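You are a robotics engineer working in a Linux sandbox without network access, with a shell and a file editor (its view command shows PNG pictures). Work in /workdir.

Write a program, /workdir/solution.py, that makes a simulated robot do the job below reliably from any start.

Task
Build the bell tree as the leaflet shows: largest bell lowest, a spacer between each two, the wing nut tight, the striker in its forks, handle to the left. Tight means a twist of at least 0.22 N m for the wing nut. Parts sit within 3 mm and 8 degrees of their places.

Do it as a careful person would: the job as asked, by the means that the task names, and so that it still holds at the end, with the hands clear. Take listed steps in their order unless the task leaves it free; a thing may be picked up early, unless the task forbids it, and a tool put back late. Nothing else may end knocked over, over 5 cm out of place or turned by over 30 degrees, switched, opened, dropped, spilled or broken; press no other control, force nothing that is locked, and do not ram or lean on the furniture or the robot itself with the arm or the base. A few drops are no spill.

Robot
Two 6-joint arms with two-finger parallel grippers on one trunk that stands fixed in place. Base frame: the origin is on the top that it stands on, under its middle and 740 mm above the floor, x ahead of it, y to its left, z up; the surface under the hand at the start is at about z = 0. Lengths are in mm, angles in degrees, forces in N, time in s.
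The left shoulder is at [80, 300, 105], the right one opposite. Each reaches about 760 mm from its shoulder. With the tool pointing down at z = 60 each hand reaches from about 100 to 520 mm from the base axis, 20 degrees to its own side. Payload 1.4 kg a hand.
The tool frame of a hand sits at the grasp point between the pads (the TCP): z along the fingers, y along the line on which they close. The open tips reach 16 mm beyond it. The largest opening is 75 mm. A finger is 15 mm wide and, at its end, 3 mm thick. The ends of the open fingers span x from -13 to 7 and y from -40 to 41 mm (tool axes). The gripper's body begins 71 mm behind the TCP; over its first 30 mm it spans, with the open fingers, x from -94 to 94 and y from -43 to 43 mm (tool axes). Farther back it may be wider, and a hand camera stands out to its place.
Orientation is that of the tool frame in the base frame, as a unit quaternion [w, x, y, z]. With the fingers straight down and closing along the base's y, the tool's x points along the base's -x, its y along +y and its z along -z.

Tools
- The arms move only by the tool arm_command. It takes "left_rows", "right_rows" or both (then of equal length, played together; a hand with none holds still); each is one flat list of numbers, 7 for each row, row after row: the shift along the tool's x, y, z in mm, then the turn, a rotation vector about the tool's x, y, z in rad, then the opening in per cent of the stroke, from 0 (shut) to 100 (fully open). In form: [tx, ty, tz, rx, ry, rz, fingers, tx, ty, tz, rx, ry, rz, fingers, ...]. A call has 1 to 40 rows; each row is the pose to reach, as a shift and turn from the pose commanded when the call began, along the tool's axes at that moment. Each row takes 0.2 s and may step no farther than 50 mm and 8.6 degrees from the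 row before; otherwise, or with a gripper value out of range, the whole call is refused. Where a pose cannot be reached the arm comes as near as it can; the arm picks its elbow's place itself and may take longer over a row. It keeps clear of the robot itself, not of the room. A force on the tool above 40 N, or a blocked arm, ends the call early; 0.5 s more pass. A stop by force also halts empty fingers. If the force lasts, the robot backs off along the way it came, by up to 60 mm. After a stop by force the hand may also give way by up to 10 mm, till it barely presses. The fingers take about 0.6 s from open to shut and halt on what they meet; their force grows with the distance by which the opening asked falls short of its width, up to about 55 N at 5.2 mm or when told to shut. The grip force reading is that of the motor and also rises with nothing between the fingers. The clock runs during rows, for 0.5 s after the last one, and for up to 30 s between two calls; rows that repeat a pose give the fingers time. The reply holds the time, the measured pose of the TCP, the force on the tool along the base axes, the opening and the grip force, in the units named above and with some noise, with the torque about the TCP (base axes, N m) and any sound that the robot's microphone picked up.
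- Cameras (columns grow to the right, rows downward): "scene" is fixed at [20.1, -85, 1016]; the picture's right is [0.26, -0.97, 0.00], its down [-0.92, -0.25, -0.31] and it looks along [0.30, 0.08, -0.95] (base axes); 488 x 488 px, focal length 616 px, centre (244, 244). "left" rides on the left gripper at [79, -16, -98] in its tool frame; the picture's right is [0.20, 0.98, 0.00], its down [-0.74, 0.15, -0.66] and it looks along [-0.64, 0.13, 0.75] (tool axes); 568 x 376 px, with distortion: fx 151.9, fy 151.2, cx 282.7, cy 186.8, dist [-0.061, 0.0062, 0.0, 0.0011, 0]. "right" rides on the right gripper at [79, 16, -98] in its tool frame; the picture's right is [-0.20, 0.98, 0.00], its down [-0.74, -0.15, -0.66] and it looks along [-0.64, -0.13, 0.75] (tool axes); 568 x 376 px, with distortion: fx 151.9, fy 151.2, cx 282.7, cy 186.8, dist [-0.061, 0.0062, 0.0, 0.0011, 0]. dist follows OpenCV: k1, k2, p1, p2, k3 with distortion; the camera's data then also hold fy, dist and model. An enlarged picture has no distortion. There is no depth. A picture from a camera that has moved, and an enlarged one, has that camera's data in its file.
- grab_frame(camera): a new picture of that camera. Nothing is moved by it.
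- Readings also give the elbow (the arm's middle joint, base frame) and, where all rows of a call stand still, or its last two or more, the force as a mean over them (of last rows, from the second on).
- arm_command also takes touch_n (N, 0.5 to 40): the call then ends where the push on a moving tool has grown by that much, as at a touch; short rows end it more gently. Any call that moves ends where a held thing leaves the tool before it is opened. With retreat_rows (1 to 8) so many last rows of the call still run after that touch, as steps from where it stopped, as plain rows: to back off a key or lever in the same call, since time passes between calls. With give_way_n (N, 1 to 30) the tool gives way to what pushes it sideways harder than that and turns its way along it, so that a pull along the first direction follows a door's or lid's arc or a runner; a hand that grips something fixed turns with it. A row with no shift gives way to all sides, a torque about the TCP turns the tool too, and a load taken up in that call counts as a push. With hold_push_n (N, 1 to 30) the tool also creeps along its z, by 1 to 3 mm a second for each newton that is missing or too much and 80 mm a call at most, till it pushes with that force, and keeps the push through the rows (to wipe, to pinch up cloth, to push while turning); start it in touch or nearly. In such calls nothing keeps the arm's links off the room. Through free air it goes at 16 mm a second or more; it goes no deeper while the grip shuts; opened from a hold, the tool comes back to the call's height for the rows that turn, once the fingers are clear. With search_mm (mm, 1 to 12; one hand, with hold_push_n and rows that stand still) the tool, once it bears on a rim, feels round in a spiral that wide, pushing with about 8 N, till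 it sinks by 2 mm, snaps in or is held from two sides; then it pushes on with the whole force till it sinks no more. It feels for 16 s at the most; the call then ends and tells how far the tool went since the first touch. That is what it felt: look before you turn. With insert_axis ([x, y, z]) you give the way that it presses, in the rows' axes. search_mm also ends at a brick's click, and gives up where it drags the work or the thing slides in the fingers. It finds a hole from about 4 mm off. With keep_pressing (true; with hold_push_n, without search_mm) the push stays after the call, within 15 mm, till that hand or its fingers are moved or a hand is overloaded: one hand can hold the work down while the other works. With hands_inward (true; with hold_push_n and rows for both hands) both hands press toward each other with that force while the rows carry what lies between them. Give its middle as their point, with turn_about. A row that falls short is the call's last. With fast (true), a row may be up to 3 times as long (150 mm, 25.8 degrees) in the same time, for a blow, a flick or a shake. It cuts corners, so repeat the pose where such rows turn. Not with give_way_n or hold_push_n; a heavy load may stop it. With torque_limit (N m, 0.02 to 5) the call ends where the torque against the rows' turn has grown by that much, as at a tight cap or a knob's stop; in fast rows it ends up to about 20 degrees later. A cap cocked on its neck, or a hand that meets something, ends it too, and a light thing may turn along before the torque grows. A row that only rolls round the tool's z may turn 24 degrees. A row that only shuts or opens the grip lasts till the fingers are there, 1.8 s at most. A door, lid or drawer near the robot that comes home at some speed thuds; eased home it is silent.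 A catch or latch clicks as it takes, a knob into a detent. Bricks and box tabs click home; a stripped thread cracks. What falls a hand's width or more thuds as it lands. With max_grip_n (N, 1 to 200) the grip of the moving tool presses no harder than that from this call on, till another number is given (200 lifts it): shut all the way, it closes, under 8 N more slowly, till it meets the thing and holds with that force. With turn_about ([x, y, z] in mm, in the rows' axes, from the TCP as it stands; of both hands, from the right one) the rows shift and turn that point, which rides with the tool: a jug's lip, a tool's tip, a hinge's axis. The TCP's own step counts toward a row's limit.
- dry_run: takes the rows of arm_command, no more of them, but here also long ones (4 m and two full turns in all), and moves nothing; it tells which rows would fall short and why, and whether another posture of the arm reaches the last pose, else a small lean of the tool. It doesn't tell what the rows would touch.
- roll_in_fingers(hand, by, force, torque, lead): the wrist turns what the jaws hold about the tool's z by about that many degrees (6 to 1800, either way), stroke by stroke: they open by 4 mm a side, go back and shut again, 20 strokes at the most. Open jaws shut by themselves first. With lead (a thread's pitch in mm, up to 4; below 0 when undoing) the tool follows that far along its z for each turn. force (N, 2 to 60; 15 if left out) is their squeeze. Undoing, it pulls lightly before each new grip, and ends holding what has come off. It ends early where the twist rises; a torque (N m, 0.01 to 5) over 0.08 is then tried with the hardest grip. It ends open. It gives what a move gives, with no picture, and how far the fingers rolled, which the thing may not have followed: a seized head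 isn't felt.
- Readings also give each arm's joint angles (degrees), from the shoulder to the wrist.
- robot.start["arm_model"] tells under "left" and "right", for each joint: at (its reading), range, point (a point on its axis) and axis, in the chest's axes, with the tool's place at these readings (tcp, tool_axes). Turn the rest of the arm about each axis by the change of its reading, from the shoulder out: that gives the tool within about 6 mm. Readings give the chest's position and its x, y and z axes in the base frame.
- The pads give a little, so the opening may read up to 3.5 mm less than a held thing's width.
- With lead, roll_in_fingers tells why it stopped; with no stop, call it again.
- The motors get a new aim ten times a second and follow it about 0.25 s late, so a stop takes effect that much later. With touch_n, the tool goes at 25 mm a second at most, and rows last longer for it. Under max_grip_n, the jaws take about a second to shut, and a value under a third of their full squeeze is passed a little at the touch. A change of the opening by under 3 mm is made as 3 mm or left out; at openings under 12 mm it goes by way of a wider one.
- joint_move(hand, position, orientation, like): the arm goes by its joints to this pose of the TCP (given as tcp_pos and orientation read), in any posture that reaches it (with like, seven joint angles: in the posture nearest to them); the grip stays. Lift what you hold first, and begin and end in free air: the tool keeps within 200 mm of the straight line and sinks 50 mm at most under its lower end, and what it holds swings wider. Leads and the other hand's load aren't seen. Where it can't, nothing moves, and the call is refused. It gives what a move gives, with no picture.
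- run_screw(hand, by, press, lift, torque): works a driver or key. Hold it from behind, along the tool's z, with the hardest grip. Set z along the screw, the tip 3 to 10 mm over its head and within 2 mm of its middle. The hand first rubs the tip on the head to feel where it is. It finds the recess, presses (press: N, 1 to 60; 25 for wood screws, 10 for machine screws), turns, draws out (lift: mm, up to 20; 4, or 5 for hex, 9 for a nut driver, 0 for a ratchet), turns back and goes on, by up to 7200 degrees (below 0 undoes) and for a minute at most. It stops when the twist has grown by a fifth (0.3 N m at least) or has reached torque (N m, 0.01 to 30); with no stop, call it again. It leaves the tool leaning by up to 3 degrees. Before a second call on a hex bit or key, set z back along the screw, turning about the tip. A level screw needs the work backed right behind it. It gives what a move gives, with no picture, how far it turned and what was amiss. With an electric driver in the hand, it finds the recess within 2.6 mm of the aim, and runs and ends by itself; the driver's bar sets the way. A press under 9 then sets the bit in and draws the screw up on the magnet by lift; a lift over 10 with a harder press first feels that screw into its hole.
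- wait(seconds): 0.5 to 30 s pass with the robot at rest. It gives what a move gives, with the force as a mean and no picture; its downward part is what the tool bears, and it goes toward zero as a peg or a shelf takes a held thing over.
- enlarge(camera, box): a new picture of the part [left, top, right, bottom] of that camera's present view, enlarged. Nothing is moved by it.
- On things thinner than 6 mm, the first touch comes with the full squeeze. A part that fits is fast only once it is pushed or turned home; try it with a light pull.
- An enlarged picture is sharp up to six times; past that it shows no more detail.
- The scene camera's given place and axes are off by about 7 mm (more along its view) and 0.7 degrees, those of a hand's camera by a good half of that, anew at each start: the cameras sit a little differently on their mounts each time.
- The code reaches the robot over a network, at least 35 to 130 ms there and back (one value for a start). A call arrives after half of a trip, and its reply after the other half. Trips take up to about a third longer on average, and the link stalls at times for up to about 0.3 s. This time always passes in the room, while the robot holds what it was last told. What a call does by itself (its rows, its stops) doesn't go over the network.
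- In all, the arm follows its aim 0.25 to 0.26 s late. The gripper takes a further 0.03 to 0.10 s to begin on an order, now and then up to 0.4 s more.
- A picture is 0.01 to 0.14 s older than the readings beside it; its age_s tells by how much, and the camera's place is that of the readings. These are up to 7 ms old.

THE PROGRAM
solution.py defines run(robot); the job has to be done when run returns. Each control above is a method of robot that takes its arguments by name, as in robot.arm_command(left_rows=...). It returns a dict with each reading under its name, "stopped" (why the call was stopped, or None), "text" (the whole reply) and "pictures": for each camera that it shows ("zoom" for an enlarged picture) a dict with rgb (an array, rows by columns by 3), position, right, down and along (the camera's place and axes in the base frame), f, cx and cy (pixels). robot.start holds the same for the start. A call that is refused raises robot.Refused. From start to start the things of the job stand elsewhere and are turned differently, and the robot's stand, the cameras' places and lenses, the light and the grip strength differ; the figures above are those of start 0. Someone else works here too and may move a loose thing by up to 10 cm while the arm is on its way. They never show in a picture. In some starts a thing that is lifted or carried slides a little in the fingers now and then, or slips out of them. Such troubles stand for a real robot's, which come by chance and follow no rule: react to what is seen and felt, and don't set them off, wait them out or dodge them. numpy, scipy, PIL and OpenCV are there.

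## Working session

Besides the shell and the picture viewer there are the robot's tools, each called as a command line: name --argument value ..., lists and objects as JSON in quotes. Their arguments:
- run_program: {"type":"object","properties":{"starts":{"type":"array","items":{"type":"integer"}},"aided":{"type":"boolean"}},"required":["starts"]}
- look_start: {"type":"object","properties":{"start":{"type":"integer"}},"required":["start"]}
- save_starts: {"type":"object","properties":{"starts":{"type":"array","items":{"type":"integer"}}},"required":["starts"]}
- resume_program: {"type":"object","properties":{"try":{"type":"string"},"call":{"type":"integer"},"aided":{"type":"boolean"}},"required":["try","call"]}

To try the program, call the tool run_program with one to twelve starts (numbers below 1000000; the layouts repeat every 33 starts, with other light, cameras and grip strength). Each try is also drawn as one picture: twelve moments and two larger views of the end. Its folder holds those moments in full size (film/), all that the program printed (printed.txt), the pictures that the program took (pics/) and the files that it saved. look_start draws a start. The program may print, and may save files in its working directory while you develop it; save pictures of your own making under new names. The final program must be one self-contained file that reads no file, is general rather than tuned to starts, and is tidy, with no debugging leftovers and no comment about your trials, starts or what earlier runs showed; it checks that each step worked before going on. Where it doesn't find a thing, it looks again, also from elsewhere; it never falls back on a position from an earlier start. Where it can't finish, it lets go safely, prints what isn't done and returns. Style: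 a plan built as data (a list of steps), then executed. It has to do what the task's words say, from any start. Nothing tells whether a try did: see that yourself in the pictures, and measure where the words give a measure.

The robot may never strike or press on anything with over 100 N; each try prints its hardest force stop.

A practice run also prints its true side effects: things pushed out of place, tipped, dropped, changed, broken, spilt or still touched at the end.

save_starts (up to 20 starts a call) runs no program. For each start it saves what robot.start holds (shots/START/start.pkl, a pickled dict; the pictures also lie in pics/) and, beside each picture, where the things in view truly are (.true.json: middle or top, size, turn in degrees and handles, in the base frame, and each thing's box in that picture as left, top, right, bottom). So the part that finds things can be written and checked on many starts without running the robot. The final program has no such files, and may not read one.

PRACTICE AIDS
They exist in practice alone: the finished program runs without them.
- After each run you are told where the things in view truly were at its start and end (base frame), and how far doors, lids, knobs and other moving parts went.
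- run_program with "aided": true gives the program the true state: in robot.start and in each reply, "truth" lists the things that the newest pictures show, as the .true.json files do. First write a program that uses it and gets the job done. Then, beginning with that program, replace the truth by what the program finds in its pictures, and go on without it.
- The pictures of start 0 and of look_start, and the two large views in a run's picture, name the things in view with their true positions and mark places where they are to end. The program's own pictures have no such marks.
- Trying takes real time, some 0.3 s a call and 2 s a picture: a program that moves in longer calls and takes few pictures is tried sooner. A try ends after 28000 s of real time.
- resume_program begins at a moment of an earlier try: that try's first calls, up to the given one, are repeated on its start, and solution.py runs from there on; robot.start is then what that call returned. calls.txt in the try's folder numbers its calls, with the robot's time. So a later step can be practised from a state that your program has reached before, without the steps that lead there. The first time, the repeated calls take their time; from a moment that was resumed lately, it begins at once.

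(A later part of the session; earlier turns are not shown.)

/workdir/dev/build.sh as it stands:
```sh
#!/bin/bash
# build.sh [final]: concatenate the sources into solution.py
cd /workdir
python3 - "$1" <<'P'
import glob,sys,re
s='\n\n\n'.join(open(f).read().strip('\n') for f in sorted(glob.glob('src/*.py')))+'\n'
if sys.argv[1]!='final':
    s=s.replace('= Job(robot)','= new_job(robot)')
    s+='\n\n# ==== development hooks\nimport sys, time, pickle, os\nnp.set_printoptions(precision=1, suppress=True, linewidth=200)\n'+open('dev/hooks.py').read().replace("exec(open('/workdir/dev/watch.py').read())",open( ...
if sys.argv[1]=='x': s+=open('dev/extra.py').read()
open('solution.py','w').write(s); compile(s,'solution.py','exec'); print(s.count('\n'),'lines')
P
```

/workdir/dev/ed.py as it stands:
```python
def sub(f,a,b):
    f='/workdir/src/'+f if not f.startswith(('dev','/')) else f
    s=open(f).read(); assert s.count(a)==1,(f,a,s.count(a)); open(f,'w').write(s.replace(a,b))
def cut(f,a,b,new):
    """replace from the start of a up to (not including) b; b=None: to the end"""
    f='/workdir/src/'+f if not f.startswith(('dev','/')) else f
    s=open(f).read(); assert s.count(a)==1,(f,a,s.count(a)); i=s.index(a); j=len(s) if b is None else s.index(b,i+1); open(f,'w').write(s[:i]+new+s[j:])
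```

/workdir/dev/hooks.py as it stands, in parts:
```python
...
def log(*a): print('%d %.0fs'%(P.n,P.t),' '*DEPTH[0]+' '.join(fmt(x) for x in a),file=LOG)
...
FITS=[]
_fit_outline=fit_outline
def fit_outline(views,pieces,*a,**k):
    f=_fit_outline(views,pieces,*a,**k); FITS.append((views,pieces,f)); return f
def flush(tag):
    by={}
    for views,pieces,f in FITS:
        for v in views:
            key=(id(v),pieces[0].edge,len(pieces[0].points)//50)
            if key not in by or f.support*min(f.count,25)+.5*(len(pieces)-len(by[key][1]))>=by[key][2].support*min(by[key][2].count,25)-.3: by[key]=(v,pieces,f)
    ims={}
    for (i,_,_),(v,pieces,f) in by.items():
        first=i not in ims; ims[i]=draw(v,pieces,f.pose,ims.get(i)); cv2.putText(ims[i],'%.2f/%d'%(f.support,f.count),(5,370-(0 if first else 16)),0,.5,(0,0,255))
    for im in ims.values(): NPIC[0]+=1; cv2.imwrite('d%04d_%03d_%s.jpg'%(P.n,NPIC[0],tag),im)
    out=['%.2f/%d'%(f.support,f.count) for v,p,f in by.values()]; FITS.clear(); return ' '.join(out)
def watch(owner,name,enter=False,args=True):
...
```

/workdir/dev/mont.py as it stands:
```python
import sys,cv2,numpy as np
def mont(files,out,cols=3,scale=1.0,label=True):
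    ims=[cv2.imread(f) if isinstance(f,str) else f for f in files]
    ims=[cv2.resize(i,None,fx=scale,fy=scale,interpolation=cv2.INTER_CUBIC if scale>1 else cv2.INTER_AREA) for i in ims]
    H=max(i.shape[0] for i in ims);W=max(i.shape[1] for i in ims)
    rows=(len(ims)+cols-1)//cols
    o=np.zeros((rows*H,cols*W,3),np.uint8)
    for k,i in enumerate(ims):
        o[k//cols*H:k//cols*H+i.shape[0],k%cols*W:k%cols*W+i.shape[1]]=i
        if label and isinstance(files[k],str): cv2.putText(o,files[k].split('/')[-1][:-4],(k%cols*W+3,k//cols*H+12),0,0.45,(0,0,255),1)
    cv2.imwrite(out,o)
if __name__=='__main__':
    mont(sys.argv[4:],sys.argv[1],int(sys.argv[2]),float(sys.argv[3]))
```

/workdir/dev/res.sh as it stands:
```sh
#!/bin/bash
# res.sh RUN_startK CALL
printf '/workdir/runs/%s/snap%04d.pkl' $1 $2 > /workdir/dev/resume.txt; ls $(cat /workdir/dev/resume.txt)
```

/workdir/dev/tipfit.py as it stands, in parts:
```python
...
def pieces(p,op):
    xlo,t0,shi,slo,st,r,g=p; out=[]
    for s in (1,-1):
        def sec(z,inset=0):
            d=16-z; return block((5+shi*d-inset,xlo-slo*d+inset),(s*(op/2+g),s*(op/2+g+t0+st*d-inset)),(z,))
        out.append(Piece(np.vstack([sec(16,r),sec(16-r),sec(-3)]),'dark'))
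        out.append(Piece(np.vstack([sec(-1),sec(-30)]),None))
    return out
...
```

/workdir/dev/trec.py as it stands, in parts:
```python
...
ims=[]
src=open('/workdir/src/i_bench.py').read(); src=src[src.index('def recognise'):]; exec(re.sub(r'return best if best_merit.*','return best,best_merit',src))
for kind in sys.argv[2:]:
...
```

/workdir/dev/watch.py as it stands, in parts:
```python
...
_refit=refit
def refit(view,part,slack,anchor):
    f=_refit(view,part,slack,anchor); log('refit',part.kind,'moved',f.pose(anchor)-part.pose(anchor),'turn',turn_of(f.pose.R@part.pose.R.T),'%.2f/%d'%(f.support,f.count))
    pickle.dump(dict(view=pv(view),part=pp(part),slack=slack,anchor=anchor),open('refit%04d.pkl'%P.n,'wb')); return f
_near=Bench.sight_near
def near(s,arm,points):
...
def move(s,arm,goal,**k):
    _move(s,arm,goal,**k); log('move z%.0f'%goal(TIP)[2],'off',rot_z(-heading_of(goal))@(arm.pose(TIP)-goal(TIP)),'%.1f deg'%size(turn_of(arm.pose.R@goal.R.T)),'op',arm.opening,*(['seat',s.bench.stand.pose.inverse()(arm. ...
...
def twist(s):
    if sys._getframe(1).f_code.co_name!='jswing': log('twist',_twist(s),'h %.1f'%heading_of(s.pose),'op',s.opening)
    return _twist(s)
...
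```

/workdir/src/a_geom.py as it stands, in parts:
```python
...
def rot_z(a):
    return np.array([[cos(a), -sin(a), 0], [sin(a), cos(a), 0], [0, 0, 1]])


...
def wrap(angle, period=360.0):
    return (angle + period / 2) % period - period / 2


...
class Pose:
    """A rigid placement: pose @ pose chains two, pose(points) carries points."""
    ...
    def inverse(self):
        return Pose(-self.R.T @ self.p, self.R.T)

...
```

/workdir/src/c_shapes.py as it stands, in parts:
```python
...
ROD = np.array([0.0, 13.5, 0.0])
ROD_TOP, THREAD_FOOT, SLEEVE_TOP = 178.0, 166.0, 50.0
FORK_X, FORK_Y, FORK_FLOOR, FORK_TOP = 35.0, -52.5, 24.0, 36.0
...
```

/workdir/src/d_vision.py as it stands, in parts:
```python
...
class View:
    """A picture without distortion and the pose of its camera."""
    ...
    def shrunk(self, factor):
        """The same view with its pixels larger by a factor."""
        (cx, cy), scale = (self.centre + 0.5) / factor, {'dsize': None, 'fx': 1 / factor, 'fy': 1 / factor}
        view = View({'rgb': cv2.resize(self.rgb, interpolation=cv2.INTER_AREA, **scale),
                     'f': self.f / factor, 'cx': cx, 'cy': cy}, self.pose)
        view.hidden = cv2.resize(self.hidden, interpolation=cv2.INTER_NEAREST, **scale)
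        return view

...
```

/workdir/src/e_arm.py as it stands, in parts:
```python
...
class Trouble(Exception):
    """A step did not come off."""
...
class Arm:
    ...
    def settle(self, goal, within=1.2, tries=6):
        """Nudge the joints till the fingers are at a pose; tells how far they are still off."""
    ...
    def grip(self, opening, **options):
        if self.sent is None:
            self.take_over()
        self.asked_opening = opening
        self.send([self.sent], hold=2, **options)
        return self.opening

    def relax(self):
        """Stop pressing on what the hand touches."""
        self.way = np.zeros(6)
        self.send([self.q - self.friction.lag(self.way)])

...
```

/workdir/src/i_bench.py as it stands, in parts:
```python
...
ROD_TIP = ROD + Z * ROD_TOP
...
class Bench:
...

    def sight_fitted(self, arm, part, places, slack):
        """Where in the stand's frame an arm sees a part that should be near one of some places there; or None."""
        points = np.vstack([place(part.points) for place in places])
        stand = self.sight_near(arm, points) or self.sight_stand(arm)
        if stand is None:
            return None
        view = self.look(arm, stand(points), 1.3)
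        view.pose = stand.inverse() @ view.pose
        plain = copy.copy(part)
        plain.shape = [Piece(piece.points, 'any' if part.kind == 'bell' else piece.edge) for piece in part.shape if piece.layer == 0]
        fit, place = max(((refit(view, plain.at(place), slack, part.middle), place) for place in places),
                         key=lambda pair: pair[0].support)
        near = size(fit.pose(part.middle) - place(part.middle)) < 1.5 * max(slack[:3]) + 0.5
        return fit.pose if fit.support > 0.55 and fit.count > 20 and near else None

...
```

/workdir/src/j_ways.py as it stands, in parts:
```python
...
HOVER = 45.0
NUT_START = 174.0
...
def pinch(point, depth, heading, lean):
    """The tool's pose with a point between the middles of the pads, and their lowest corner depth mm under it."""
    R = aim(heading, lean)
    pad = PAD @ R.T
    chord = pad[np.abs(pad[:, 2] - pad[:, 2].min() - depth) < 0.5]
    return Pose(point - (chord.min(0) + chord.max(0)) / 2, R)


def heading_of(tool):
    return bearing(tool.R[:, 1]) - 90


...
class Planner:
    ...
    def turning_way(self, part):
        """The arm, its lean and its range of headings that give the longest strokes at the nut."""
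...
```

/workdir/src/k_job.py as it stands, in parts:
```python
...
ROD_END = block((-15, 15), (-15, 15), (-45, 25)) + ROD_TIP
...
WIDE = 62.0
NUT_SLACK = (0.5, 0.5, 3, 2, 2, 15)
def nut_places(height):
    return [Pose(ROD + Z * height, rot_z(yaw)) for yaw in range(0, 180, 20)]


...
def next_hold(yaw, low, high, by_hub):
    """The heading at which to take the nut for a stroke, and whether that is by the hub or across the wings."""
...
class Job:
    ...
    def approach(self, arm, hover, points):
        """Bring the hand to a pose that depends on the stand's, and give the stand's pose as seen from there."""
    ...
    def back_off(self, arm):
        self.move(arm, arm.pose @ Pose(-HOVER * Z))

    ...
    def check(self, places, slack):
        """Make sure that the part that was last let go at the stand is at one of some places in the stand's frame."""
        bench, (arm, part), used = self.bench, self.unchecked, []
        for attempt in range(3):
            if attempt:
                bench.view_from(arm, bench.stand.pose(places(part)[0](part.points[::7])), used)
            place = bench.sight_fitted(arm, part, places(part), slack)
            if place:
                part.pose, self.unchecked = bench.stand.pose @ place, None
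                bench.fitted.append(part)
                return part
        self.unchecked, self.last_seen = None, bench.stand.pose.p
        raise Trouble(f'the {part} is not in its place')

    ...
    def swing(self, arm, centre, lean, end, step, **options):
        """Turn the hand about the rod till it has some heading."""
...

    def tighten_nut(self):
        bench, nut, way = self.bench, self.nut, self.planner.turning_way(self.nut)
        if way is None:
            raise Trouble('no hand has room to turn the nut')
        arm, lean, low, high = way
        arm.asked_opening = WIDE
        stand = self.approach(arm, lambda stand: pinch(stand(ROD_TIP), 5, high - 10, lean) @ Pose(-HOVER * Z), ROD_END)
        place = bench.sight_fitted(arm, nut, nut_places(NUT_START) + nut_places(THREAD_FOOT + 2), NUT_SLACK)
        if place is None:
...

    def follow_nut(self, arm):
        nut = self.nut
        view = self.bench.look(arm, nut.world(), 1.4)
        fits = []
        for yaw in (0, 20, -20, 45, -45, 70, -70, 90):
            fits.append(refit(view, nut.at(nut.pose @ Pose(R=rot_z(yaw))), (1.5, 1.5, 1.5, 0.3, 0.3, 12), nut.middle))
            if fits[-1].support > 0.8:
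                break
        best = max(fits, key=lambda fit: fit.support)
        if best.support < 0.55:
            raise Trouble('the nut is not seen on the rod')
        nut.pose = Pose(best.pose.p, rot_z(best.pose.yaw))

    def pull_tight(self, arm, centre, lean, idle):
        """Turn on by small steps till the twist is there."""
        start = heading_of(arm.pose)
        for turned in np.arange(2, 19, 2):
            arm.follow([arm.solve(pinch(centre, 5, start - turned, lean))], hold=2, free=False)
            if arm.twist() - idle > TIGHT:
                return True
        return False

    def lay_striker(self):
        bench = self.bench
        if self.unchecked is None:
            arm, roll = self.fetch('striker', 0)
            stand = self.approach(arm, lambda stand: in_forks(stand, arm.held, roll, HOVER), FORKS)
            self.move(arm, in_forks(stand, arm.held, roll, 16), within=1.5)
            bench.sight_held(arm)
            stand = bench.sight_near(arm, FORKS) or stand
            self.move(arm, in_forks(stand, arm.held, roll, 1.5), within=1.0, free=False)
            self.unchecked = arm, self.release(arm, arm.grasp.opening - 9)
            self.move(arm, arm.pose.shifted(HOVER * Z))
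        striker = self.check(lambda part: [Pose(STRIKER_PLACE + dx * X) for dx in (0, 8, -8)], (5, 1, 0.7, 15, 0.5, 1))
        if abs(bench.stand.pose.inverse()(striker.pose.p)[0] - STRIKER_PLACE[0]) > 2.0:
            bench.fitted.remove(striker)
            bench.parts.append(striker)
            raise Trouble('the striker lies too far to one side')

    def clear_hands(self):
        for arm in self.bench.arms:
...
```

```bash
cd /workdir; python3 - <<'E'
import sys; sys.path.insert(0,'dev')
from ed import *
cut('k_job.py',"    def tighten_nut(self):","    def pull_tight(",'''    def follow_nut(self, arm):
        """Set the nut's pose right by a look; it is sought first at the turn and the height that it should have."""
        bench, nut = self.bench, self.nut
        expected = bench.stand.pose.inverse() @ nut.pose
        near = [Pose(ROD + Z * expected.p[2], rot_z(expected.yaw + turned)) for turned in (0, 10, -10)]
        for places in (near, nut_places(expected.p[2]), nut_places(NUT_START) + nut_places(THREAD_FOOT + 1)):
            pose = bench.sight_fitted(arm, nut, places, NUT_SLACK, 0.7 if places is near else 0.6)
            if pose:
                nut.pose = Pose(pose.p, rot_z(pose.yaw))
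                return
        raise Trouble('the nut is not seen on the rod')

    def tighten_nut(self):
        bench, nut, way = self.bench, self.nut, self.planner.turning_way(self.nut)
        if way is None:
            raise Trouble('no hand has room to turn the nut')
        arm, lean, low, high = way
        arm.asked_opening, seated = WIDE, False
        self.approach(arm, lambda stand: pinch(stand(ROD_TIP), 5, high - 10, lean) @ Pose(-HOVER * Z), ROD_END)
        self.follow_nut(arm)
        self.move(arm, pinch(nut.pose(8 * Z), 5, high - 10, lean))
        for _ in range(50):
            start, by_hub = next_hold(nut.pose.yaw, low, high, seated)
            self.swing(arm, nut.pose(8 * Z), lean, start, 7)
            self.follow_nut(arm)
            start, by_hub = next_hold(nut.pose.yaw, low, high, seated)
            centre = nut.pose(8 * Z)
            self.swing(arm, centre, lean, start, 7)
            arm.settle(pinch(centre, 5, start, lean), 1.8, 2)
            if abs(arm.grip(0) - (16 if by_hub else 41)) > 2:
                raise Trouble('the fingers missed the nut')
            before, idle = heading_of(arm.pose), arm.twist()
            end = max(high - 96, low) if start > high - 80 else low
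            seated = not self.swing(arm, centre, lean, end, 3, free=False, torque_limit=0.2) or seated
            tight = seated and by_hub and self.pull_tight(arm, centre, lean, idle)
            turned = wrap(heading_of(arm.pose) - before)
            nut.pose = nut.pose @ Pose(Z * PITCH * turned / 360, rot_z(turned))
            arm.relax()
            arm.grip(WIDE)
            if tight:
                self.back_off(arm)
                return
        raise Trouble('the nut does not come tight')

''')
sub('c_shapes.py',"ROD_TOP, THREAD_FOOT, SLEEVE_TOP = 178.0, 166.0, 50.0","ROD_TOP, THREAD_FOOT, SLEEVE_TOP, PITCH = 178.0, 166.0, 50.0, 1.25")
sub('i_bench.py','''    def sight_fitted(self, arm, part, places, slack):
        """Where in the stand's frame an arm sees a part that should be near one of some places there; or None."""''','''    def sight_fitted(self, arm, part, places, slack, support=0.55):
        """The pose at which an arm sees a part that should be near one of some places in the stand's frame; or None."""''')
sub('i_bench.py',"return fit.pose if fit.support > 0.55 and fit.count > 20 and near else None","return stand @ fit.pose if fit.support > support and fit.count > 20 and near else None")
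sub('k_job.py','''            place = bench.sight_fitted(arm, part, places(part), slack)
            if place:
                part.pose, self.unchecked = bench.stand.pose @ place, None''','''            pose = bench.sight_fitted(arm, part, places(part), slack)
            if pose:
                part.pose, self.unchecked = pose, None''')
sub('dev/watch.py',"f=_refit(view,part,slack,anchor); log('refit'","f=_refit(view,part,slack,anchor)\n    if sys._getframe(1).f_code.co_name=='<genexpr>': return f\n    log('refit'")
sub('dev/hooks.py',"key=(id(v),pieces[0].edge","v=getattr(v,'parent',v); key=(id(v),pieces[0].edge")
sub('dev/hooks.py',"    f=_fit_outline(views,pieces,*a,**k); FITS.append((views,pieces,f)); return f","    f=_fit_outline(views,pieces,*a,**k)\n    if not hasattr(views[0],'coarse'): FITS.append((views,pieces,f))\n    return f\n_shrunk=View.shrunk\ndef shrunk(s,f):\n    v=_shrunk(s,f); v.coarse=True; return v\nView.shrunk=shrunk")
E
dev/build.sh; dev/res.sh 030_start14 648; grep -n "" runs/030_start14/calls.txt | sed -n 640,650p | cut -c1-100
```

```text
2384 lines
/workdir/runs/030_start14/snap0648.pkl
640:640 719.0 s enlarge
641:641 721.7 s arm_command
642:642 725.3 s arm_command
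643:643 726.3 s arm_command
644:644 727.7 s arm_command
645:645 729.3 s arm_command
646:646 729.4 s enlarge
647:647 729.5 s enlarge
648:648 730.6 s enlarge
649:649 735.9 s arm_command
650:650 736.9 s arm_command
```

resume_program --try "030_start14" --call 648

```text
start 14: the program ran to its end; ended at 1450 s after 453 calls; force stops 0; side effects: none; picture: runs/031_start14/film.png
truly, at the start (base frame, mm): bell tree stand middle [392.0, -124.0, 89.0], turned 23.0 degrees; cup bell middle [605.0, -189.0, 18.0], turned -46.0 degrees; spacer middle [223.0, -196.0, 5.0], turned -9.0 degrees; cup bell middle [211.0, 131.0, 17.0], turned -36.0 degrees; spacer middle [216.0, -47.0, 5.0], turned -69.0 degrees; cup bell middle [584.0, -367.0, 16.0], turned -44.0 degrees; spacer middle [197.0, -117.0, 5.0], turned -24.0 degrees; cup bell middle [370.0, 95.0, 15.0], turned -23.0 degrees; spacer middle [79.0, -56.0, 5.0], turned 121.0 degrees; cup bell middle [662.0, -318.0, 14.0], turned -45.0 degrees; spacer middle [122.0, 96.0, 5.0], turned -49.0 degrees; cup bell middle [486.0, -264.0, 13.0], turned -47.0 degrees; striker middle [329.0, -389.0, 7.0], turned -8.0 degrees; wing nut middle [247.0, -19.0, 11.0], turned -52.0 degrees; leaflet middle [664.0, -12.0, 133.0], turned -44.0 degrees
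truly, at the end (base frame, mm): bell tree stand middle [392.0, -124.0, 89.0], turned 23.0 degrees; cup bell middle [387.0, -112.0, 43.0], turned -46.0 degrees; spacer middle [387.0, -112.0, 129.0], turned -64.0 degrees; cup bell middle [387.0, -112.0, 65.0], turned -104.0 degrees; spacer middle [387.0, -112.0, 87.0], turned -93.0 degrees; cup bell middle [387.0, -112.0, 87.0], turned -37.0 degrees; spacer middle [388.0, -112.0, 108.0], turned -17.0 degrees; cup bell middle [387.0, -112.0, 109.0], turned -63.0 degrees; spacer middle [386.0, -112.0, 150.0], turned -5.0 degrees; cup bell middle [387.0, -112.0, 131.0], turned -71.0 degrees; spacer middle [387.0, -112.0, 66.0], turned -141.0 degrees; cup bell middle [387.0, -112.0, 153.0], turned -44.0 degrees; striker middle [408.0, -175.0, 32.0], turned 22.0 degrees; wing nut middle [387.0, -112.0, 176.0], turned -149.0 degrees
The bell tree is built.
```

```bash
cd /workdir; grep -v "sight_near" runs/031_start14/log.txt | cut -c1-170 | head -120
```

```text
648 0s STEP turn the wing nut tight
648 0s turning_way -> [right 50 -26.14 85.86]  
656 738s  sight_fitted -> <[ 389.6 -115.2  172.2] y-173 t1> 0.92/110 
656 738s follow_nut right -> None  
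657 742s move z179 off [-1.3  1.4  0.7] 0.6 deg op 62.10 F [ 0.  -1.2  1.4]
658 745s swing to 7 at 8 True Mz 0.01 op 62.10 F [-0.9 -2.1 -2. ] nut <[ 389.6 -115.2  172.2] y-173 t0>
661 745s  sight_fitted -> <[ 387.1 -111.   172. ] y-172 t0> 0.92/90 
661 745s follow_nut right -> None  
662 748s swing to 8 at 7 True Mz 0.05 op 62.10 F [-0.9 -3.3 -3.6] nut <[ 387.1 -111.   172. ] y-172 t0>
664 750s twist -0.04 h 7.2 op 15.80
665 753s swing to -10 at -10 True Mz 0.09 op 15.80 F [-1.4 -2.6  0.9] nut <[ 387.1 -111.   172. ] y-172 t0>
668 760s swing to 81 at 80 True Mz -0.05 op 62.10 F [-3.1  0.7 -1.6] nut <[ 387.1 -111.   172. ] y171 t0>
671 760s  sight_fitted -> <[ 390.7 -115.3  172.4] y171 t1> 0.92/145 
671 760s follow_nut right -> None  
672 762s swing to 81 at 82 True Mz -0.05 op 62.10 F [-3.5  1.  -1.8] nut <[ 390.7 -115.3  172.4] y171 t0>
673 764s twist -0.05 h 82.0 op 40.90
674 771s swing to -10 at -9 True Mz 0.05 op 40.90 F [-3.3 -1.6  0. ] nut <[ 390.7 -115.3  172.4] y171 t0>
677 778s swing to 81 at 81 True Mz -0.04 op 61.90 F [-3.1  0.5 -3. ] nut <[ 390.7 -115.3  172. ] y81 t0>
680 778s  sight_fitted -> <[ 390.3 -115.9  171.8] y78 t1> 0.79/76 
680 778s follow_nut right -> None  
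681 780s swing to 78 at 78 True Mz 0.07 op 61.90 F [ 3.8 -1.2  1. ] nut <[ 390.3 -115.9  171.8] y78 t0>
682 782s twist 0.06 h 78.1 op 15.80
683 789s swing to -10 at -9 True Mz 0.12 op 15.80 F [-2.9 -2.4 -0.6] nut <[ 390.3 -115.9  171.8] y78 t0>
686 796s swing to 81 at 81 True Mz -0.01 op 62.40 F [-3.3  1.4 -2. ] nut <[ 390.3 -115.9  171.5] y-9 t0>
689 796s  sight_fitted -> <[ 390.8 -115.1  171.8] y-5 t1> 0.96/144 
689 796s follow_nut right -> None  
690 798s swing to 85 at 84 True Mz -0.02 op 62.40 F [-4.5  1.3 -2.8] nut <[ 390.8 -115.1  171.8] y-5 t0>
691 800s twist -0.02 h 85.0 op 40.90
692 808s swing to -10 at -9 True Mz 0.08 op 40.90 F [-1.9 -2.8 -0.2] nut <[ 390.8 -115.1  171.8] y-5 t0>
695 814s swing to 81 at 81 True Mz -0.07 op 61.90 F [-3.4  0.6 -2.5] nut <[ 390.8 -115.1  171.5] y-99 t0>
698 814s  sight_fitted -> <[ 390.7 -116.1  171.4] y-102 t1> 0.75/71 
698 814s follow_nut right -> None  
699 817s swing to 78 at 78 True Mz 0.07 op 61.90 F [2.7 0.1 1.6] nut <[ 390.7 -116.1  171.4] y-102 t0>
700 819s twist 0.03 h 77.7 op 15.80
701 826s swing to -10 at -8 True Mz 0.12 op 15.80 F [-3.1 -2.  -0.2] nut <[ 390.7 -116.1  171.4] y-102 t0>
704 833s swing to 82 at 82 True Mz -0.05 op 62.20 F [-4.2  1.2 -2.3] nut <[ 390.7 -116.1  171.1] y172 t0>
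707 833s  sight_fitted -> <[ 391.  -115.5  171. ] y175 t0> 0.93/141 
707 833s follow_nut right -> None  
708 835s swing to 85 at 85 True Mz -0.01 op 62.20 F [-2.8  1.1 -2.4] nut <[ 391.  -115.5  171. ] y175 t0>
709 837s twist -0.07 h 85.5 op 40.90
710 846s swing to -10 at -9 True Mz 0.09 op 40.90 F [-2.1 -2.3  0.2] nut <[ 391.  -115.5  171. ] y175 t0>
713 853s swing to 80 at 81 True Mz 0.00 op 61.90 F [-3.9  0.1 -1.9] nut <[ 391.  -115.5  170.7] y80 t0>
716 853s  sight_fitted -> <[ 390.5 -116.1  170.6] y78 t1> 0.75/73 
716 853s follow_nut right -> None  
717 855s swing to 78 at 78 True Mz 0.05 op 61.90 F [ 3.6 -0.2  2.2] nut <[ 390.5 -116.1  170.6] y78 t0>
718 857s twist 0.05 h 77.6 op 15.80
719 864s swing to -10 at -8 True Mz 0.06 op 15.80 F [-4.2 -2.   0.4] nut <[ 390.5 -116.1  170.6] y78 t0>
722 871s swing to 82 at 82 True Mz -0.04 op 61.60 F [-3.1  0.8 -2.8] nut <[ 390.5 -116.1  170.3] y-8 t0>
725 871s  sight_fitted -> <[ 390.5 -115.3  170.7] y-5 t1> 0.97/147 
725 871s follow_nut right -> None  
726 874s swing to 85 at 85 True Mz -0.04 op 61.60 F [-4.5  0.9 -2.4] nut <[ 390.5 -115.3  170.7] y-5 t0>
727 875s twist -0.01 h 85.5 op 40.90
728 883s swing to -10 at -9 True Mz 0.11 op 40.90 F [-2.3 -2.1  0.5] nut <[ 390.5 -115.3  170.7] y-5 t0>
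731 890s swing to 81 at 81 True Mz -0.05 op 61.90 F [-4.   0.5 -2.2] nut <[ 390.5 -115.3  170.4] y-99 t0>
734 890s  sight_fitted -> <[ 390.3 -115.7  170.2] y-102 t1> 0.79/77 
734 890s follow_nut right -> None  
735 893s swing to 78 at 78 True Mz 0.04 op 61.90 F [ 2.9 -0.9  1.7] nut <[ 390.3 -115.7  170.2] y-102 t0>
736 894s twist 0.05 h 77.5 op 15.80
737 901s swing to -10 at -9 True Mz 0.08 op 15.80 F [-2.2 -0.8 -0.3] nut <[ 390.3 -115.7  170.2] y-102 t0>
740 908s swing to 82 at 81 True Mz -0.03 op 62.40 F [-3.7  0.3 -2.5] nut <[ 390.3 -115.7  169.9] y172 t0>
743 908s  sight_fitted -> <[ 390.4 -115.1  169.3] y175 t0> 0.95/143 
743 908s follow_nut right -> None  
744 911s swing to 85 at 85 True Mz -0.06 op 62.40 F [-3.4  0.6 -3. ] nut <[ 390.4 -115.1  169.3] y175 t0>
745 912s twist 0.02 h 85.0 op 40.90
746 921s swing to -10 at -9 True Mz 0.07 op 40.90 F [-2.5 -2.2  0.9] nut <[ 390.4 -115.1  169.3] y175 t0>
749 928s swing to 81 at 81 True Mz -0.06 op 61.90 F [-4.5  0.5 -1.2] nut <[ 390.4 -115.1  169. ] y81 t0>
752 928s  sight_fitted -> <[ 390.5 -115.9  169.3] y78 t1> 0.79/76 
752 928s follow_nut right -> None  
753 930s swing to 78 at 78 True Mz 0.02 op 61.90 F [ 3.6 -1.5  1.1] nut <[ 390.5 -115.9  169.3] y78 t0>
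754 932s twist 0.06 h 77.8 op 15.80
755 939s swing to -10 at -8 True Mz 0.10 op 15.80 F [-2.8 -2.4 -0.6] nut <[ 390.5 -115.9  169.3] y78 t0>
758 946s swing to 82 at 82 True Mz -0.05 op 62.20 F [-4.4  0.  -2.9] nut <[ 390.5 -115.9  169. ] y-8 t0>
761 946s  sight_fitted -> <[ 390.8 -115.4  168.9] y-5 t0> 0.95/144 
761 946s follow_nut right -> None  
762 949s swing to 85 at 85 True Mz -0.06 op 62.20 F [-4.7  0.6 -2.2] nut <[ 390.8 -115.4  168.9] y-5 t0>
763 950s twist -0.04 h 85.4 op 40.90
764 958s swing to -10 at -9 True Mz 0.06 op 40.90 F [-2.2 -2.1  0.2] nut <[ 390.8 -115.4  168.9] y-5 t0>
767 965s swing to 81 at 81 True Mz -0.02 op 61.90 F [-2.8  0.  -1.3] nut <[ 390.8 -115.4  168.6] y-99 t0>
770 965s  sight_fitted -> <[ 390.9 -116.1  169. ] y-102 t1> 0.81/76 
770 965s follow_nut right -> None  
771 968s swing to 78 at 78 True Mz 0.06 op 61.90 F [ 3.1 -0.9  1.8] nut <[ 390.9 -116.1  169. ] y-102 t0>
772 969s twist 0.07 h 78.1 op 15.80
773 976s swing to -10 at -9 True Mz 0.08 op 15.80 F [-2.5 -0.5  0.9] nut <[ 390.9 -116.1  169. ] y-102 t0>
776 983s swing to 81 at 81 True Mz -0.07 op 62.10 F [-3.9  0.4 -2.1] nut <[ 390.9 -116.1  168.7] y171 t0>
779 983s  sight_fitted -> <[ 391.  -115.3  168.5] y175 t1> 0.98/147 
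779 983s follow_nut right -> None  
780 986s swing to 85 at 85 True Mz -0.04 op 62.10 F [-3.6  0.3 -1.5] nut <[ 391.  -115.3  168.5] y175 t0>
781 987s twist -0.07 h 85.2 op 40.90
782 995s swing to -10 at -9 True Mz 0.07 op 40.90 F [-2.2 -2.7 -0.3] nut <[ 391.  -115.3  168.5] y175 t0>
785 1002s swing to 81 at 81 True Mz 0.01 op 61.90 F [-3.5  1.6 -2.4] nut <[ 391.  -115.3  168.2] y81 t0>
788 1002s  sight_fitted -> <[ 389.6 -115.9  168.1] y78 t1> 0.80/77 
788 1002s follow_nut right -> None  
789 1004s swing to 78 at 78 True Mz 0.07 op 61.90 F [ 2.9 -0.3  1.7] nut <[ 389.6 -115.9  168.1] y78 t0>
790 1006s twist 0.07 h 77.7 op 15.80
791 1013s swing to -10 at -9 True Mz 0.05 op 15.80 F [-2.2 -0.7 -1. ] nut <[ 389.6 -115.9  168.1] y78 t0>
794 1020s swing to 81 at 81 True Mz -0.05 op 62.40 F [-3.9  0.7 -1.5] nut <[ 389.6 -115.9  167.8] y-9 t0>
797 1020s  sight_fitted -> <[ 390.7 -115.6  167.6] y-5 t0> 0.95/142 
797 1020s follow_nut right -> None  
798 1022s swing to 85 at 85 True Mz -0.04 op 62.40 F [-4.   0.5 -1.6] nut <[ 390.7 -115.6  167.6] y-5 t0>
799 1024s twist -0.05 h 85.2 op 40.90
800 1032s swing to -10 at -9 True Mz 0.07 op 40.90 F [-2.4 -2.4 -0.2] nut <[ 390.7 -115.6  167.6] y-5 t0>
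803 1038s swing to 81 at 81 True Mz -0.05 op 61.90 F [-5.5  0.4 -1.9] nut <[ 390.7 -115.6  167.3] y-99 t0>
806 1038s  sight_fitted -> <[ 390.5 -116.1  167.4] y-102 t1> 0.74/72 
806 1038s follow_nut right -> None  
807 1041s swing to 78 at 78 True Mz 0.04 op 61.90 F [ 3.3 -0.4  1. ] nut <[ 390.5 -116.1  167.4] y-102 t0>
808 1043s twist 0.09 h 77.3 op 15.80
809 1050s swing to -10 at -9 True Mz 0.08 op 15.80 F [-2.9 -2.2  0.2] nut <[ 390.5 -116.1  167.4] y-102 t0>
812 1057s swing to 81 at 81 True Mz -0.02 op 62.20 F [-3.5  0.1 -1.6] nut <[ 390.5 -116.1  167.1] y171 t0>
815 1057s  sight_fitted -> <[ 390.5 -115.4  167.1] y175 t1> 0.97/146 
815 1057s follow_nut right -> None  
816 1059s swing to 85 at 85 True Mz -0.04 op 62.20 F [-2.8  0.1 -2.2] nut <[ 390.5 -115.4  167.1] y175 t0>
817 1061s twist -0.05 h 85.4 op 40.90
818 1069s swing to -10 at -9 True Mz 0.07 op 40.90 F [-2.8 -1.7  0.5] nut <[ 390.5 -115.4  167.1] y175 t0>
821 1076s swing to 80 at 80 True Mz -0.06 op 61.90 F [-2.6  0.2 -2.2] nut <[ 390.5 -115.4  166.8] y80 t0>
824 1076s  sight_fitted -> <[ 390.4 -115.7  167. ] y78 t1> 0.78/73 
824 1076s follow_nut right -> None  
825 1078s swing to 78 at 78 True Mz 0.05 op 61.90 F [ 3.1 -0.7  2. ] nut <[ 390.4 -115.7  167. ] y78 t0>
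826 1080s twist 0.08 h 77.6 op 15.80
827 1087s swing to -10 at -9 True Mz 0.08 op 15.80 F [-2.2 -2.4  0.3] nut <[ 390.4 -115.7  167. ] y78 t0>
830 1094s swing to 81 at 82 True Mz -0.01 op 62.50 F [-4.1  0.5 -1.9] nut <[ 390.4 -115.7  166.7] y-9 t0>
```

```bash
cd /workdir; grep -v "sight_near\|follow_nut" runs/031_start14/log.txt | cut -c1-170 | awk '$1>=840' | head -110
```

```text
842 1113s  sight_fitted -> <[ 390.4 -116.1  166.5] y-102 t3> 0.72/71 
843 1116s swing to 78 at 78 True Mz 0.03 op 61.90 F [2.6 0.1 1.8] nut <[ 390.4 -116.1  166.5] y-102 t0>
844 1118s twist 0.06 h 77.6 op 15.80
845 1125s swing to -10 at -9 True Mz 0.09 op 15.80 F [-3.  -2.3 -0.8] nut <[ 390.4 -116.1  166.5] y-102 t0>
848 1131s swing to 81 at 81 True Mz -0.06 op 62.10 F [-2.8  1.3 -1.6] nut <[ 390.4 -116.1  166.2] y171 t0>
851 1131s  sight_fitted -> <[ 390.5 -115.9  165.9] y175 t3> 0.88/134 
852 1134s swing to 85 at 85 True Mz -0.03 op 62.10 F [-3.4  1.3 -1.9] nut <[ 390.5 -115.9  165.9] y175 t0>
853 1136s twist -0.04 h 85.8 op 40.90
854 1144s swing to -10 at -9 True Mz 0.10 op 40.90 F [-3.4 -3.  -0.1] nut <[ 390.5 -115.9  165.9] y175 t0>
857 1151s swing to 80 at 80 True Mz -0.05 op 61.90 F [-4.1  0.9 -2.6] nut <[ 390.5 -115.9  165.6] y80 t0>
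860 1151s  sight_fitted -> None 0.68/67 
863 1151s  sight_fitted -> <[ 390.2 -115.1  166. ] y65 t1> 0.62/60 
864 1156s swing to 65 at 65 True Mz 0.04 op 61.90 F [ 3.1 -0.8  1. ] nut <[ 390.2 -115.1  166. ] y65 t0>
865 1158s twist 0.03 h 64.8 op 15.10
866 1164s swing to -10 at -9 True Mz 0.11 op 14.80 F [-3.2 -2.6  0.6] nut <[ 390.2 -115.1  166. ] y65 t0>
869 1171s swing to 82 at 82 True Mz -0.03 op 61.80 F [-3.5  1.1 -1.3] nut <[ 390.2 -115.1  165.7] y-8 t0>
872 1171s  sight_fitted -> <[ 390.9 -115.3  165.2] y10 t4> 0.84/125 
873 1177s swing to 10 at 10 True Mz 0.06 op 61.80 F [-2.2 -3.  -2.5] nut <[ 390.9 -115.3  165.2] y10 t0>
876 1180s twist 0.01 h 10.2 op 15.80
877 1183s swing to -10 at -9 True Mz 0.12 op 15.80 F [-1.7 -1.6 -0.4] nut <[ 390.9 -115.3  165.2] y10 t0>
880 1190s swing to 80 at 80 True Mz -0.01 op 62.20 F [-3.7  0.9 -2.1] nut <[ 390.9 -115.3  165.1] y-10 t0>
883 1190s  sight_fitted -> <[ 390.4 -116.1  165.1] y-9 t4> 0.85/128 
884 1193s swing to 81 at 81 True Mz -0.03 op 62.20 F [-3.2  0.9 -1.9] nut <[ 390.4 -116.1  165.1] y-9 t0>
885 1194s twist -0.04 h 81.5 op 40.90
886 1202s swing to -10 at -8 True Mz 0.15 op 40.90 F [-3.3 -1.7 -1. ] nut <[ 390.4 -116.1  165.1] y-9 t0>
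889 1208s swing to 81 at 81 True Mz -0.04 op 61.90 F [-3.8  1.  -2.1] nut <[ 390.4 -116.1  164.8] y-99 t0>
892 1208s  sight_fitted -> <[ 390.4 -115.4  165. ] y-106 t2> 0.74/62 
893 1211s swing to 74 at 74 True Mz 0.03 op 61.90 F [2.8 0.2 1.9] nut <[ 390.4 -115.4  165. ] y-106 t0>
894 1213s twist 0.02 h 73.8 op 15.80
895 1220s STOP stopped in row 17 (right hand): the torque grew by the amount asked; the commanded pose is
895 1220s swing to -10 at 31 False Mz -0.14 op 14.80 F [0.4 0.1 0.6] nut <[ 390.4 -115.4  165. ] y-106 t0>
895 1220s > pull_tight right [ 390.4 -115.4  173. ] 50 0.02
897 1222s  twist 0.24 h 30.5 op 14.80
898 1223s  twist 0.22 h 28.3 op 14.80
899 1225s  twist 0.24 h 26.4 op 14.80
900 1226s  twist 0.27 h 24.2 op 14.80
901 1228s  twist 0.31 h 22.4 op 14.80
902 1229s  twist 0.29 h 20.4 op 14.80
903 1230s  twist 0.29 h 18.3 op 14.80
904 1232s  twist 0.27 h 16.2 op 14.80
905 1233s  twist 0.36 h 14.5 op 14.80
905 1233s pull_tight -> False  
908 1237s swing to 14 at 15 True Mz -0.01 op 62.50 F [0.  1.3 0.9] nut <[ 390.4 -115.4  164.8] y-166 t0>
911 1237s  sight_fitted -> None 0.58/56 
914 1237s  sight_fitted -> <[ 388.1 -113.5  165.6] y35 t1> 0.73/88 
915 1241s swing to 35 at 34 True Mz -0.05 op 62.50 F [-2.7 -0.6 -0.2] nut <[ 388.1 -113.5  165.6] y35 t0>
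917 1244s twist -0.07 h 35.1 op 15.80
918 1245s STOP stopped in row 4 (right hand): the torque grew by the amount asked; the commanded pose is 
918 1245s swing to -10 at 33 False Mz -0.28 op 15.80 F [0.3 1.6 0.4] nut <[ 388.1 -113.5  165.6] y35 t0>
918 1245s > pull_tight right [ 388.1 -113.5  173.6] 50 -0.07
920 1248s  twist 0.19 h 31.8 op 15.80
921 1249s  twist 0.24 h 29.8 op 15.80
922 1250s  twist 0.26 h 28.0 op 15.80
923 1252s  twist 0.18 h 25.5 op 15.60
924 1253s  twist 0.20 h 23.4 op 15.40
925 1254s  twist 0.15 h 21.4 op 15.40
926 1256s  twist 0.14 h 19.3 op 15.30
927 1257s  twist 0.05 h 17.1 op 15.10
928 1259s  twist 0.13 h 15.2 op 14.80
928 1259s pull_tight -> False  
931 1262s swing to 15 at 15 True Mz 0.06 op 62.20 F [0.9 0.9 0.9] nut <[ 388.1 -113.5  165.6] y15 t0>
934 1262s  sight_fitted -> None 0.54/52 
937 1262s  sight_fitted -> <[ 387.7 -112.7  165.6] y34 t0> 0.70/83 
938 1268s swing to 34 at 34 True Mz -0.05 op 62.20 F [-1.2  0.3  1.2] nut <[ 387.7 -112.7  165.6] y34 t0>
939 1270s twist -0.09 h 34.0 op 15.80
940 1271s STOP stopped in row 4 (right hand): the torque grew by the amount asked; the commanded pose is 
940 1271s swing to -10 at 31 False Mz -0.30 op 15.80 F [-0.9  2.1 -0.2] nut <[ 387.7 -112.7  165.6] y34 t0>
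940 1271s > pull_tight right [ 387.7 -112.7  173.6] 50 -0.09
942 1273s  twist 0.23 h 30.3 op 15.80
943 1275s  twist 0.23 h 28.2 op 15.80
944 1276s  twist 0.18 h 25.9 op 15.60
945 1277s  twist 0.17 h 24.2 op 15.60
946 1279s  twist 0.15 h 21.8 op 15.40
947 1280s  twist 0.13 h 20.0 op 15.30
948 1282s  twist 0.08 h 17.7 op 15.10
949 1283s  twist 0.03 h 15.8 op 15.00
950 1284s  twist 0.16 h 13.7 op 14.80
950 1284s pull_tight -> False  
953 1288s swing to 14 at 14 True Mz 0.04 op 61.80 F [2.  1.  1.8] nut <[ 387.7 -112.7  165.6] y14 t0>
956 1288s  sight_fitted -> None 0.52/50 
959 1288s  sight_fitted -> <[ 388.6 -113.1  165.8] y33 t1> 0.78/90 
960 1294s swing to 33 at 33 True Mz -0.05 op 61.80 F [1.5 2.2 1.6] nut <[ 388.6 -113.1  165.8] y33 t0>
961 1295s twist -0.05 h 33.6 op 15.80
962 1297s STOP stopped in row 4 (right hand): the torque grew by the amount asked; the commanded pose is 
962 1297s swing to -10 at 31 False Mz -0.30 op 15.80 F [-0.4  1.6 -0.2] nut <[ 388.6 -113.1  165.8] y33 t0>
962 1297s > pull_tight right [ 388.6 -113.1  173.8] 50 -0.05
964 1299s  twist 0.27 h 30.0 op 15.80
965 1300s  twist 0.21 h 28.1 op 15.80
966 1302s  twist 0.14 h 25.9 op 15.60
967 1303s  twist 0.23 h 23.6 op 15.60
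968 1304s  twist 0.17 h 21.5 op 15.40
969 1306s  twist 0.14 h 19.8 op 15.30
970 1307s  twist 0.06 h 17.2 op 15.10
971 1309s  twist 0.07 h 15.1 op 15.00
972 1310s  twist 0.13 h 13.2 op 14.80
972 1310s pull_tight -> False  
975 1314s swing to 13 at 13 True Mz 0.01 op 61.60 F [ 0.1  0.4 -1.2] nut <[ 388.6 -113.1  165.7] y13 t0>
978 1314s  sight_fitted -> None 0.53/61 
981 1314s  sight_fitted -> <[ 389.1 -113.5  165.1] y33 t1> 0.78/91 
982 1319s swing to 33 at 33 True Mz -0.06 op 61.60 F [2.3 1.9 1.9] nut <[ 389.1 -113.5  165.1] y33 t0>
983 1321s twist -0.08 h 33.7 op 15.80
984 1322s STOP stopped in row 4 (right hand): the torque grew by the amount asked; the commanded pose is 
984 1322s swing to -10 at 30 False Mz -0.28 op 15.80 F [-0.3  2.1 -0.9] nut <[ 389.1 -113.5  165.1] y33 t0>
984 1322s > pull_tight right [ 389.1 -113.5  173.1] 50 -0.08
986 1324s  twist 0.25 h 29.1 op 15.80
987 1326s  twist 0.23 h 27.2 op 15.80
988 1327s  twist 0.21 h 25.3 op 15.60
989 1328s  twist 0.16 h 23.3 op 15.40
990 1330s  twist 0.15 h 20.8 op 15.40
991 1331s  twist 0.11 h 18.9 op 15.30
```

View /workdir/runs/031_start14/film.png

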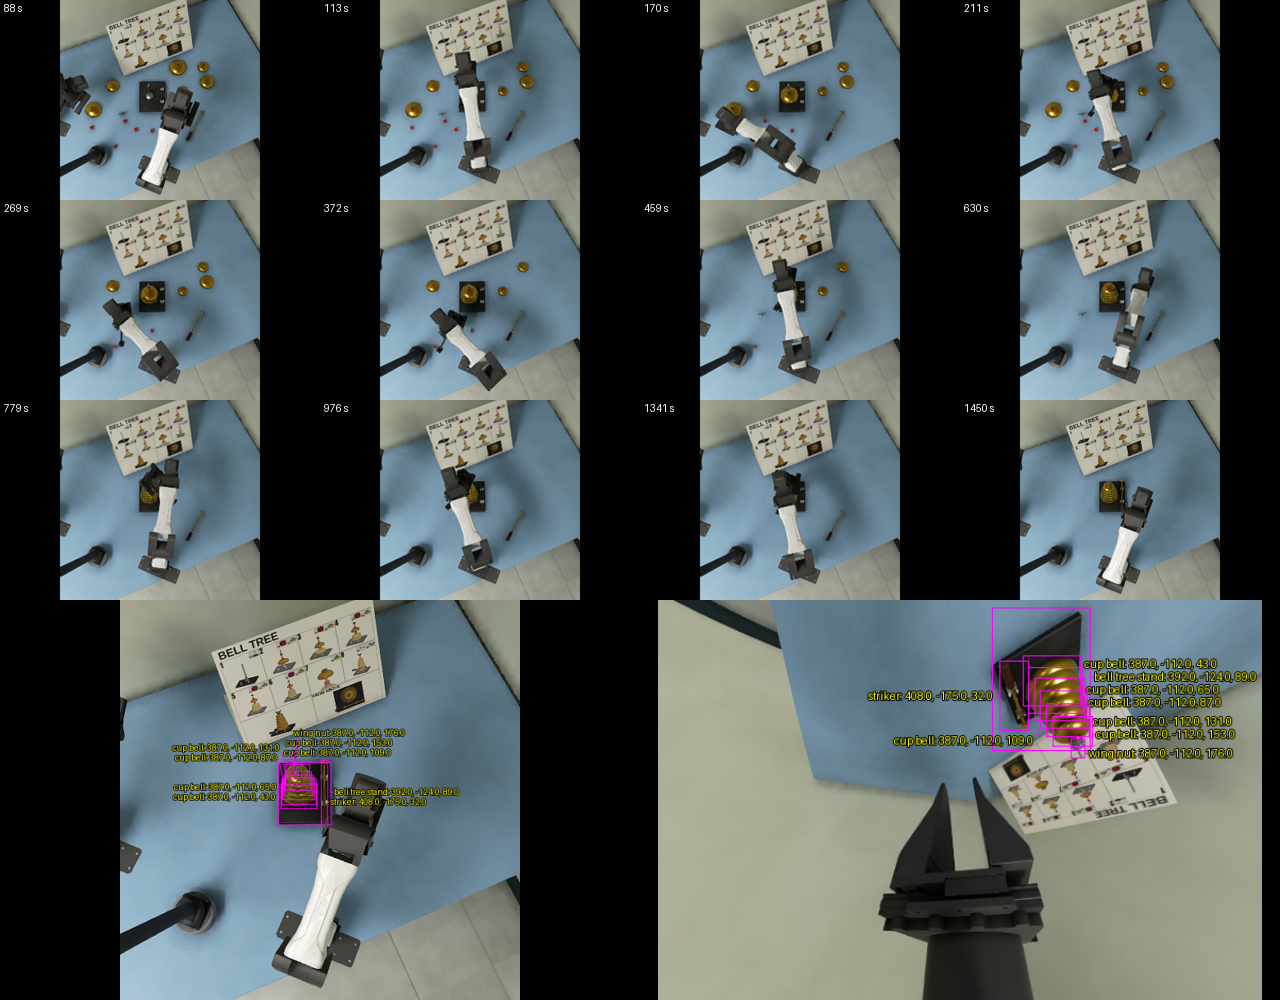

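```bash
cd /workdir; grep -v "sight_near\|follow_nut" runs/031_start14/log.txt | cut -c1-170 | awk '$1>=1030' | tail -58; ls runs/031_start14/ | grep "^d1" | tail -8; ls runs/031_start14/film; grep -i "striker" -A3 start0/pics/000_scene.true.json 2>/dev/null | head
```

```text
1031 1380s  move z49 off [-0.6  2.  -0.3] 0.5 deg op 15.40 F [-0.1 -0.9 -2.3]
1032 1380s   refit striker moved [-1.5  0.2  1.1] turn [-0.6 -0.4  0. ] 0.96/76
1032 1380s  sight_held -> True 0.88/114 0.85/116 0.96/76 
1034 1384s  refit striker moved [ 0.6  0.2 -0.9] turn [-0.2  0.3  0.1] 0.97/77
1034 1384s sight_held -> True 0.97/77 
1036 1384s  seat [-11.4 -65.6  69.5]
1040 1389s move z37 off [-1.1 -0.2 -0.9] 0.3 deg op 15.40 F [ 0.  -0.4 -2.1]
1041 1389s  refit striker moved [-0.3 -0.1  0.2] turn [-0.3 -0.1  0.4] 0.95/76
1041 1389s sight_held -> True 0.95/76 
1043 1389s  seat [ -6.8 -65.8  41.9]
1050 1398s move z23 off [ 3.1 -0.4  3.2] 0.9 deg op 15.40 seat [ -4.3 -66.9  31. ] F [-5.2 -1.4 13.2]
1052 1401s move z64 off [-2.1 -0.3 -1.9] 0.8 deg op 25.50 F [-0.5 -0.6 -1.9]
1055 1401s sight_fitted -> <[ 423.3 -170.6   27.4] y24 t9> 0.71/74 
1055 1401s > recover
1059 1407s > take striker<[ 423.3 -170.6   27.4] y24 t9> right lean 35 turned 0 at [-76.  -0.  -0.]
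1061 1409s   inspect -> striker<[ 413.2 -175.    32.3] y24 t9> 0.94/126 
1061 1409s  confirm right striker<[ 413.2 -175.    32.3] y24 t9> -> True  
1062 1410s  move z53 off [-1.5  0.1 -1.7] 0.2 deg op 33.40 F [ 2.7 -0.4  0.7]
1063 1410s  refit striker moved [-1.3  1.  -0.8] turn [-0.   0.1  0.2] 0.91/122
1064 1411s  move z35 off [ 0.  -1.5 -0.9] 0.6 deg op 33.40 F [ 1.5 -0.8  1.1]
1065 1411s  refit striker moved [ 0.  -0.1 -0. ] turn [-0.1  0.2  0.1] 0.88/118
1071 1418s  move z29 off [ 0.   0.1 -0.3] 0.2 deg op 33.40 F [ 0.1  0.4 -2.4]
1073 1421s  move z74 off [-1.6 -0.3 -2.1] 0.7 deg op 15.30 F [-0.4  0.6 -3.7]
1074 1421s   refit striker moved [-1.9  0.3  1.1] turn [ 0.3 -0.4 -0.4] 0.98/52
1074 1421s  sight_held -> True 0.91/122 0.88/118 0.98/52 
1076 1423s  refit striker moved [-0.3 -0.1  0.5] turn [ 0.2 -0.2 -0.2] 0.98/51
1076 1423s sight_held -> True 0.98/51 
1078 1423s  seat [ -5.6 -66.9  72.9]
1081 1428s move z38 off [ 0.1  0.8 -0.7] 0.3 deg op 15.30 F [ 0.   0.  -3.5]
1082 1428s  refit striker moved [-0.7 -0.1  0.9] turn [ 0.7 -0.  -0.6] 0.98/50
1082 1428s sight_held -> True 0.98/50 
1084 1428s  seat [ -5.4 -65.4  42.2]
1091 1437s move z24 off [-1.7  0.7 -1.1] 0.7 deg op 13.70 seat [ -9.1 -64.9  24.8] F [2.1 0.3 2.2]
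1093 1440s move z63 off [-7.8  1.3 -7.3] 1.8 deg op 24.60 F [ 0.1  0.  -2.7]
1096 1440s sight_fitted -> None 0.49/57 
1100 1445s sight_fitted -> <[ 409.3 -176.7   28.4] y24 t7> 0.57/100 
1100 1445s STEP take the hands away
1101 1450s END cpu 67
d1084_138_sight_near.jpg
d1084_139_sight_near.jpg
d1095_140_sight_near.jpg
d1095_141_sight_near.jpg
d1096_142_sight_fitted.jpg
d1099_143_sight_near.jpg
d1099_144_sight_near.jpg
d1100_145_sight_fitted.jpg
00_88s.png
01_113s.png
02_170s.png
03_211s.png
04_269s.png
05_372s.png
06_459s.png
07_630s.png
08_779s.png
09_976s.png
10_1341s.png
11_1450s.png
```

```bash
cd /workdir; R=runs/031_start14; python3 dev/mont.py /tmp/m.png 2 1.15 $R/d1100_145* $R/d1096_142* $(ls $R/d1055*fitted*) $(ls $R/d1082*held*|tail -1) $(ls $R/d1061*|tail -1) $R/d1084_139*; grep -v "sight_near\|follow_nut" $R/log.txt | cut -c1-170 | awk '$1>=992 && $1<1031' | grep -v "^10[01]. .*twist" | tail -32
```

```text
992 1333s  twist 0.05 h 16.8 op 15.10
993 1334s  twist 0.08 h 14.6 op 15.00
994 1335s  twist 0.15 h 13.0 op 14.80
994 1335s pull_tight -> False  
997 1339s swing to 12 at 13 True Mz 0.07 op 61.60 F [ 1.1 -0.5  0.3] nut <[ 389.1 -113.5  165. ] y12 t0>
1000 1339s  sight_fitted -> None 0.52/61 
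1003 1339s  sight_fitted -> <[ 387.3 -112.5  165.5] y34 t2> 0.75/90 
1004 1345s swing to 34 at 34 True Mz -0.07 op 61.60 F [-0.1  0.7  2. ] nut <[ 387.3 -112.5  165.5] y34 t0>
1006 1348s STOP stopped in row 5 (right hand): the torque grew by the amount asked; the commanded pose is 
1006 1348s swing to -10 at 30 False Mz -0.32 op 15.80 F [-2.   1.8  1. ] nut <[ 387.3 -112.5  165.5] y34 t0>
1006 1348s > pull_tight right [ 387.3 -112.5  173.5] 50 -0.09
1016 1361s pull_tight -> True  
1019 1366s move z199 off [ 1.1 -0.6  2.8] 0.5 deg op 62.40 F [ 0.6 -1.2 -2.9]
1019 1366s STEP lay the striker in its forks
1019 1366s > take striker<[ 329.5 -387.6    8. ] y-9 t1> right lean 35 turned 0 at [-58.  -0.  -0.]
1022 1371s   inspect -> striker<[ 328.1 -390.1    7.5] y-8 t0> 0.93/115 
1022 1371s  confirm right striker<[ 328.1 -390.1    7.5] y-8 t0> -> True  
1024 1374s  move z28 off [ 0.6 -0.2 -0.3] 0.5 deg op 34.40 F [1.7 1.  0.8]
1025 1374s  refit striker moved [ 0.2 -0.2 -0.5] turn [-0.  -0.1  0.1] 0.88/114
1026 1375s  move z11 off [-1.1  0.4 -0.8] 0.6 deg op 34.40 F [0.1 1.3 1.4]
1027 1375s  refit striker moved [-0.2  0.2 -0.3] turn [ 0.1 -0.   0.1] 0.85/116
1029 1377s  move z5 off [ 0.  -0.1 -0.9] 0.4 deg op 34.40 F [-0.6 -1.7 -1.9]
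```

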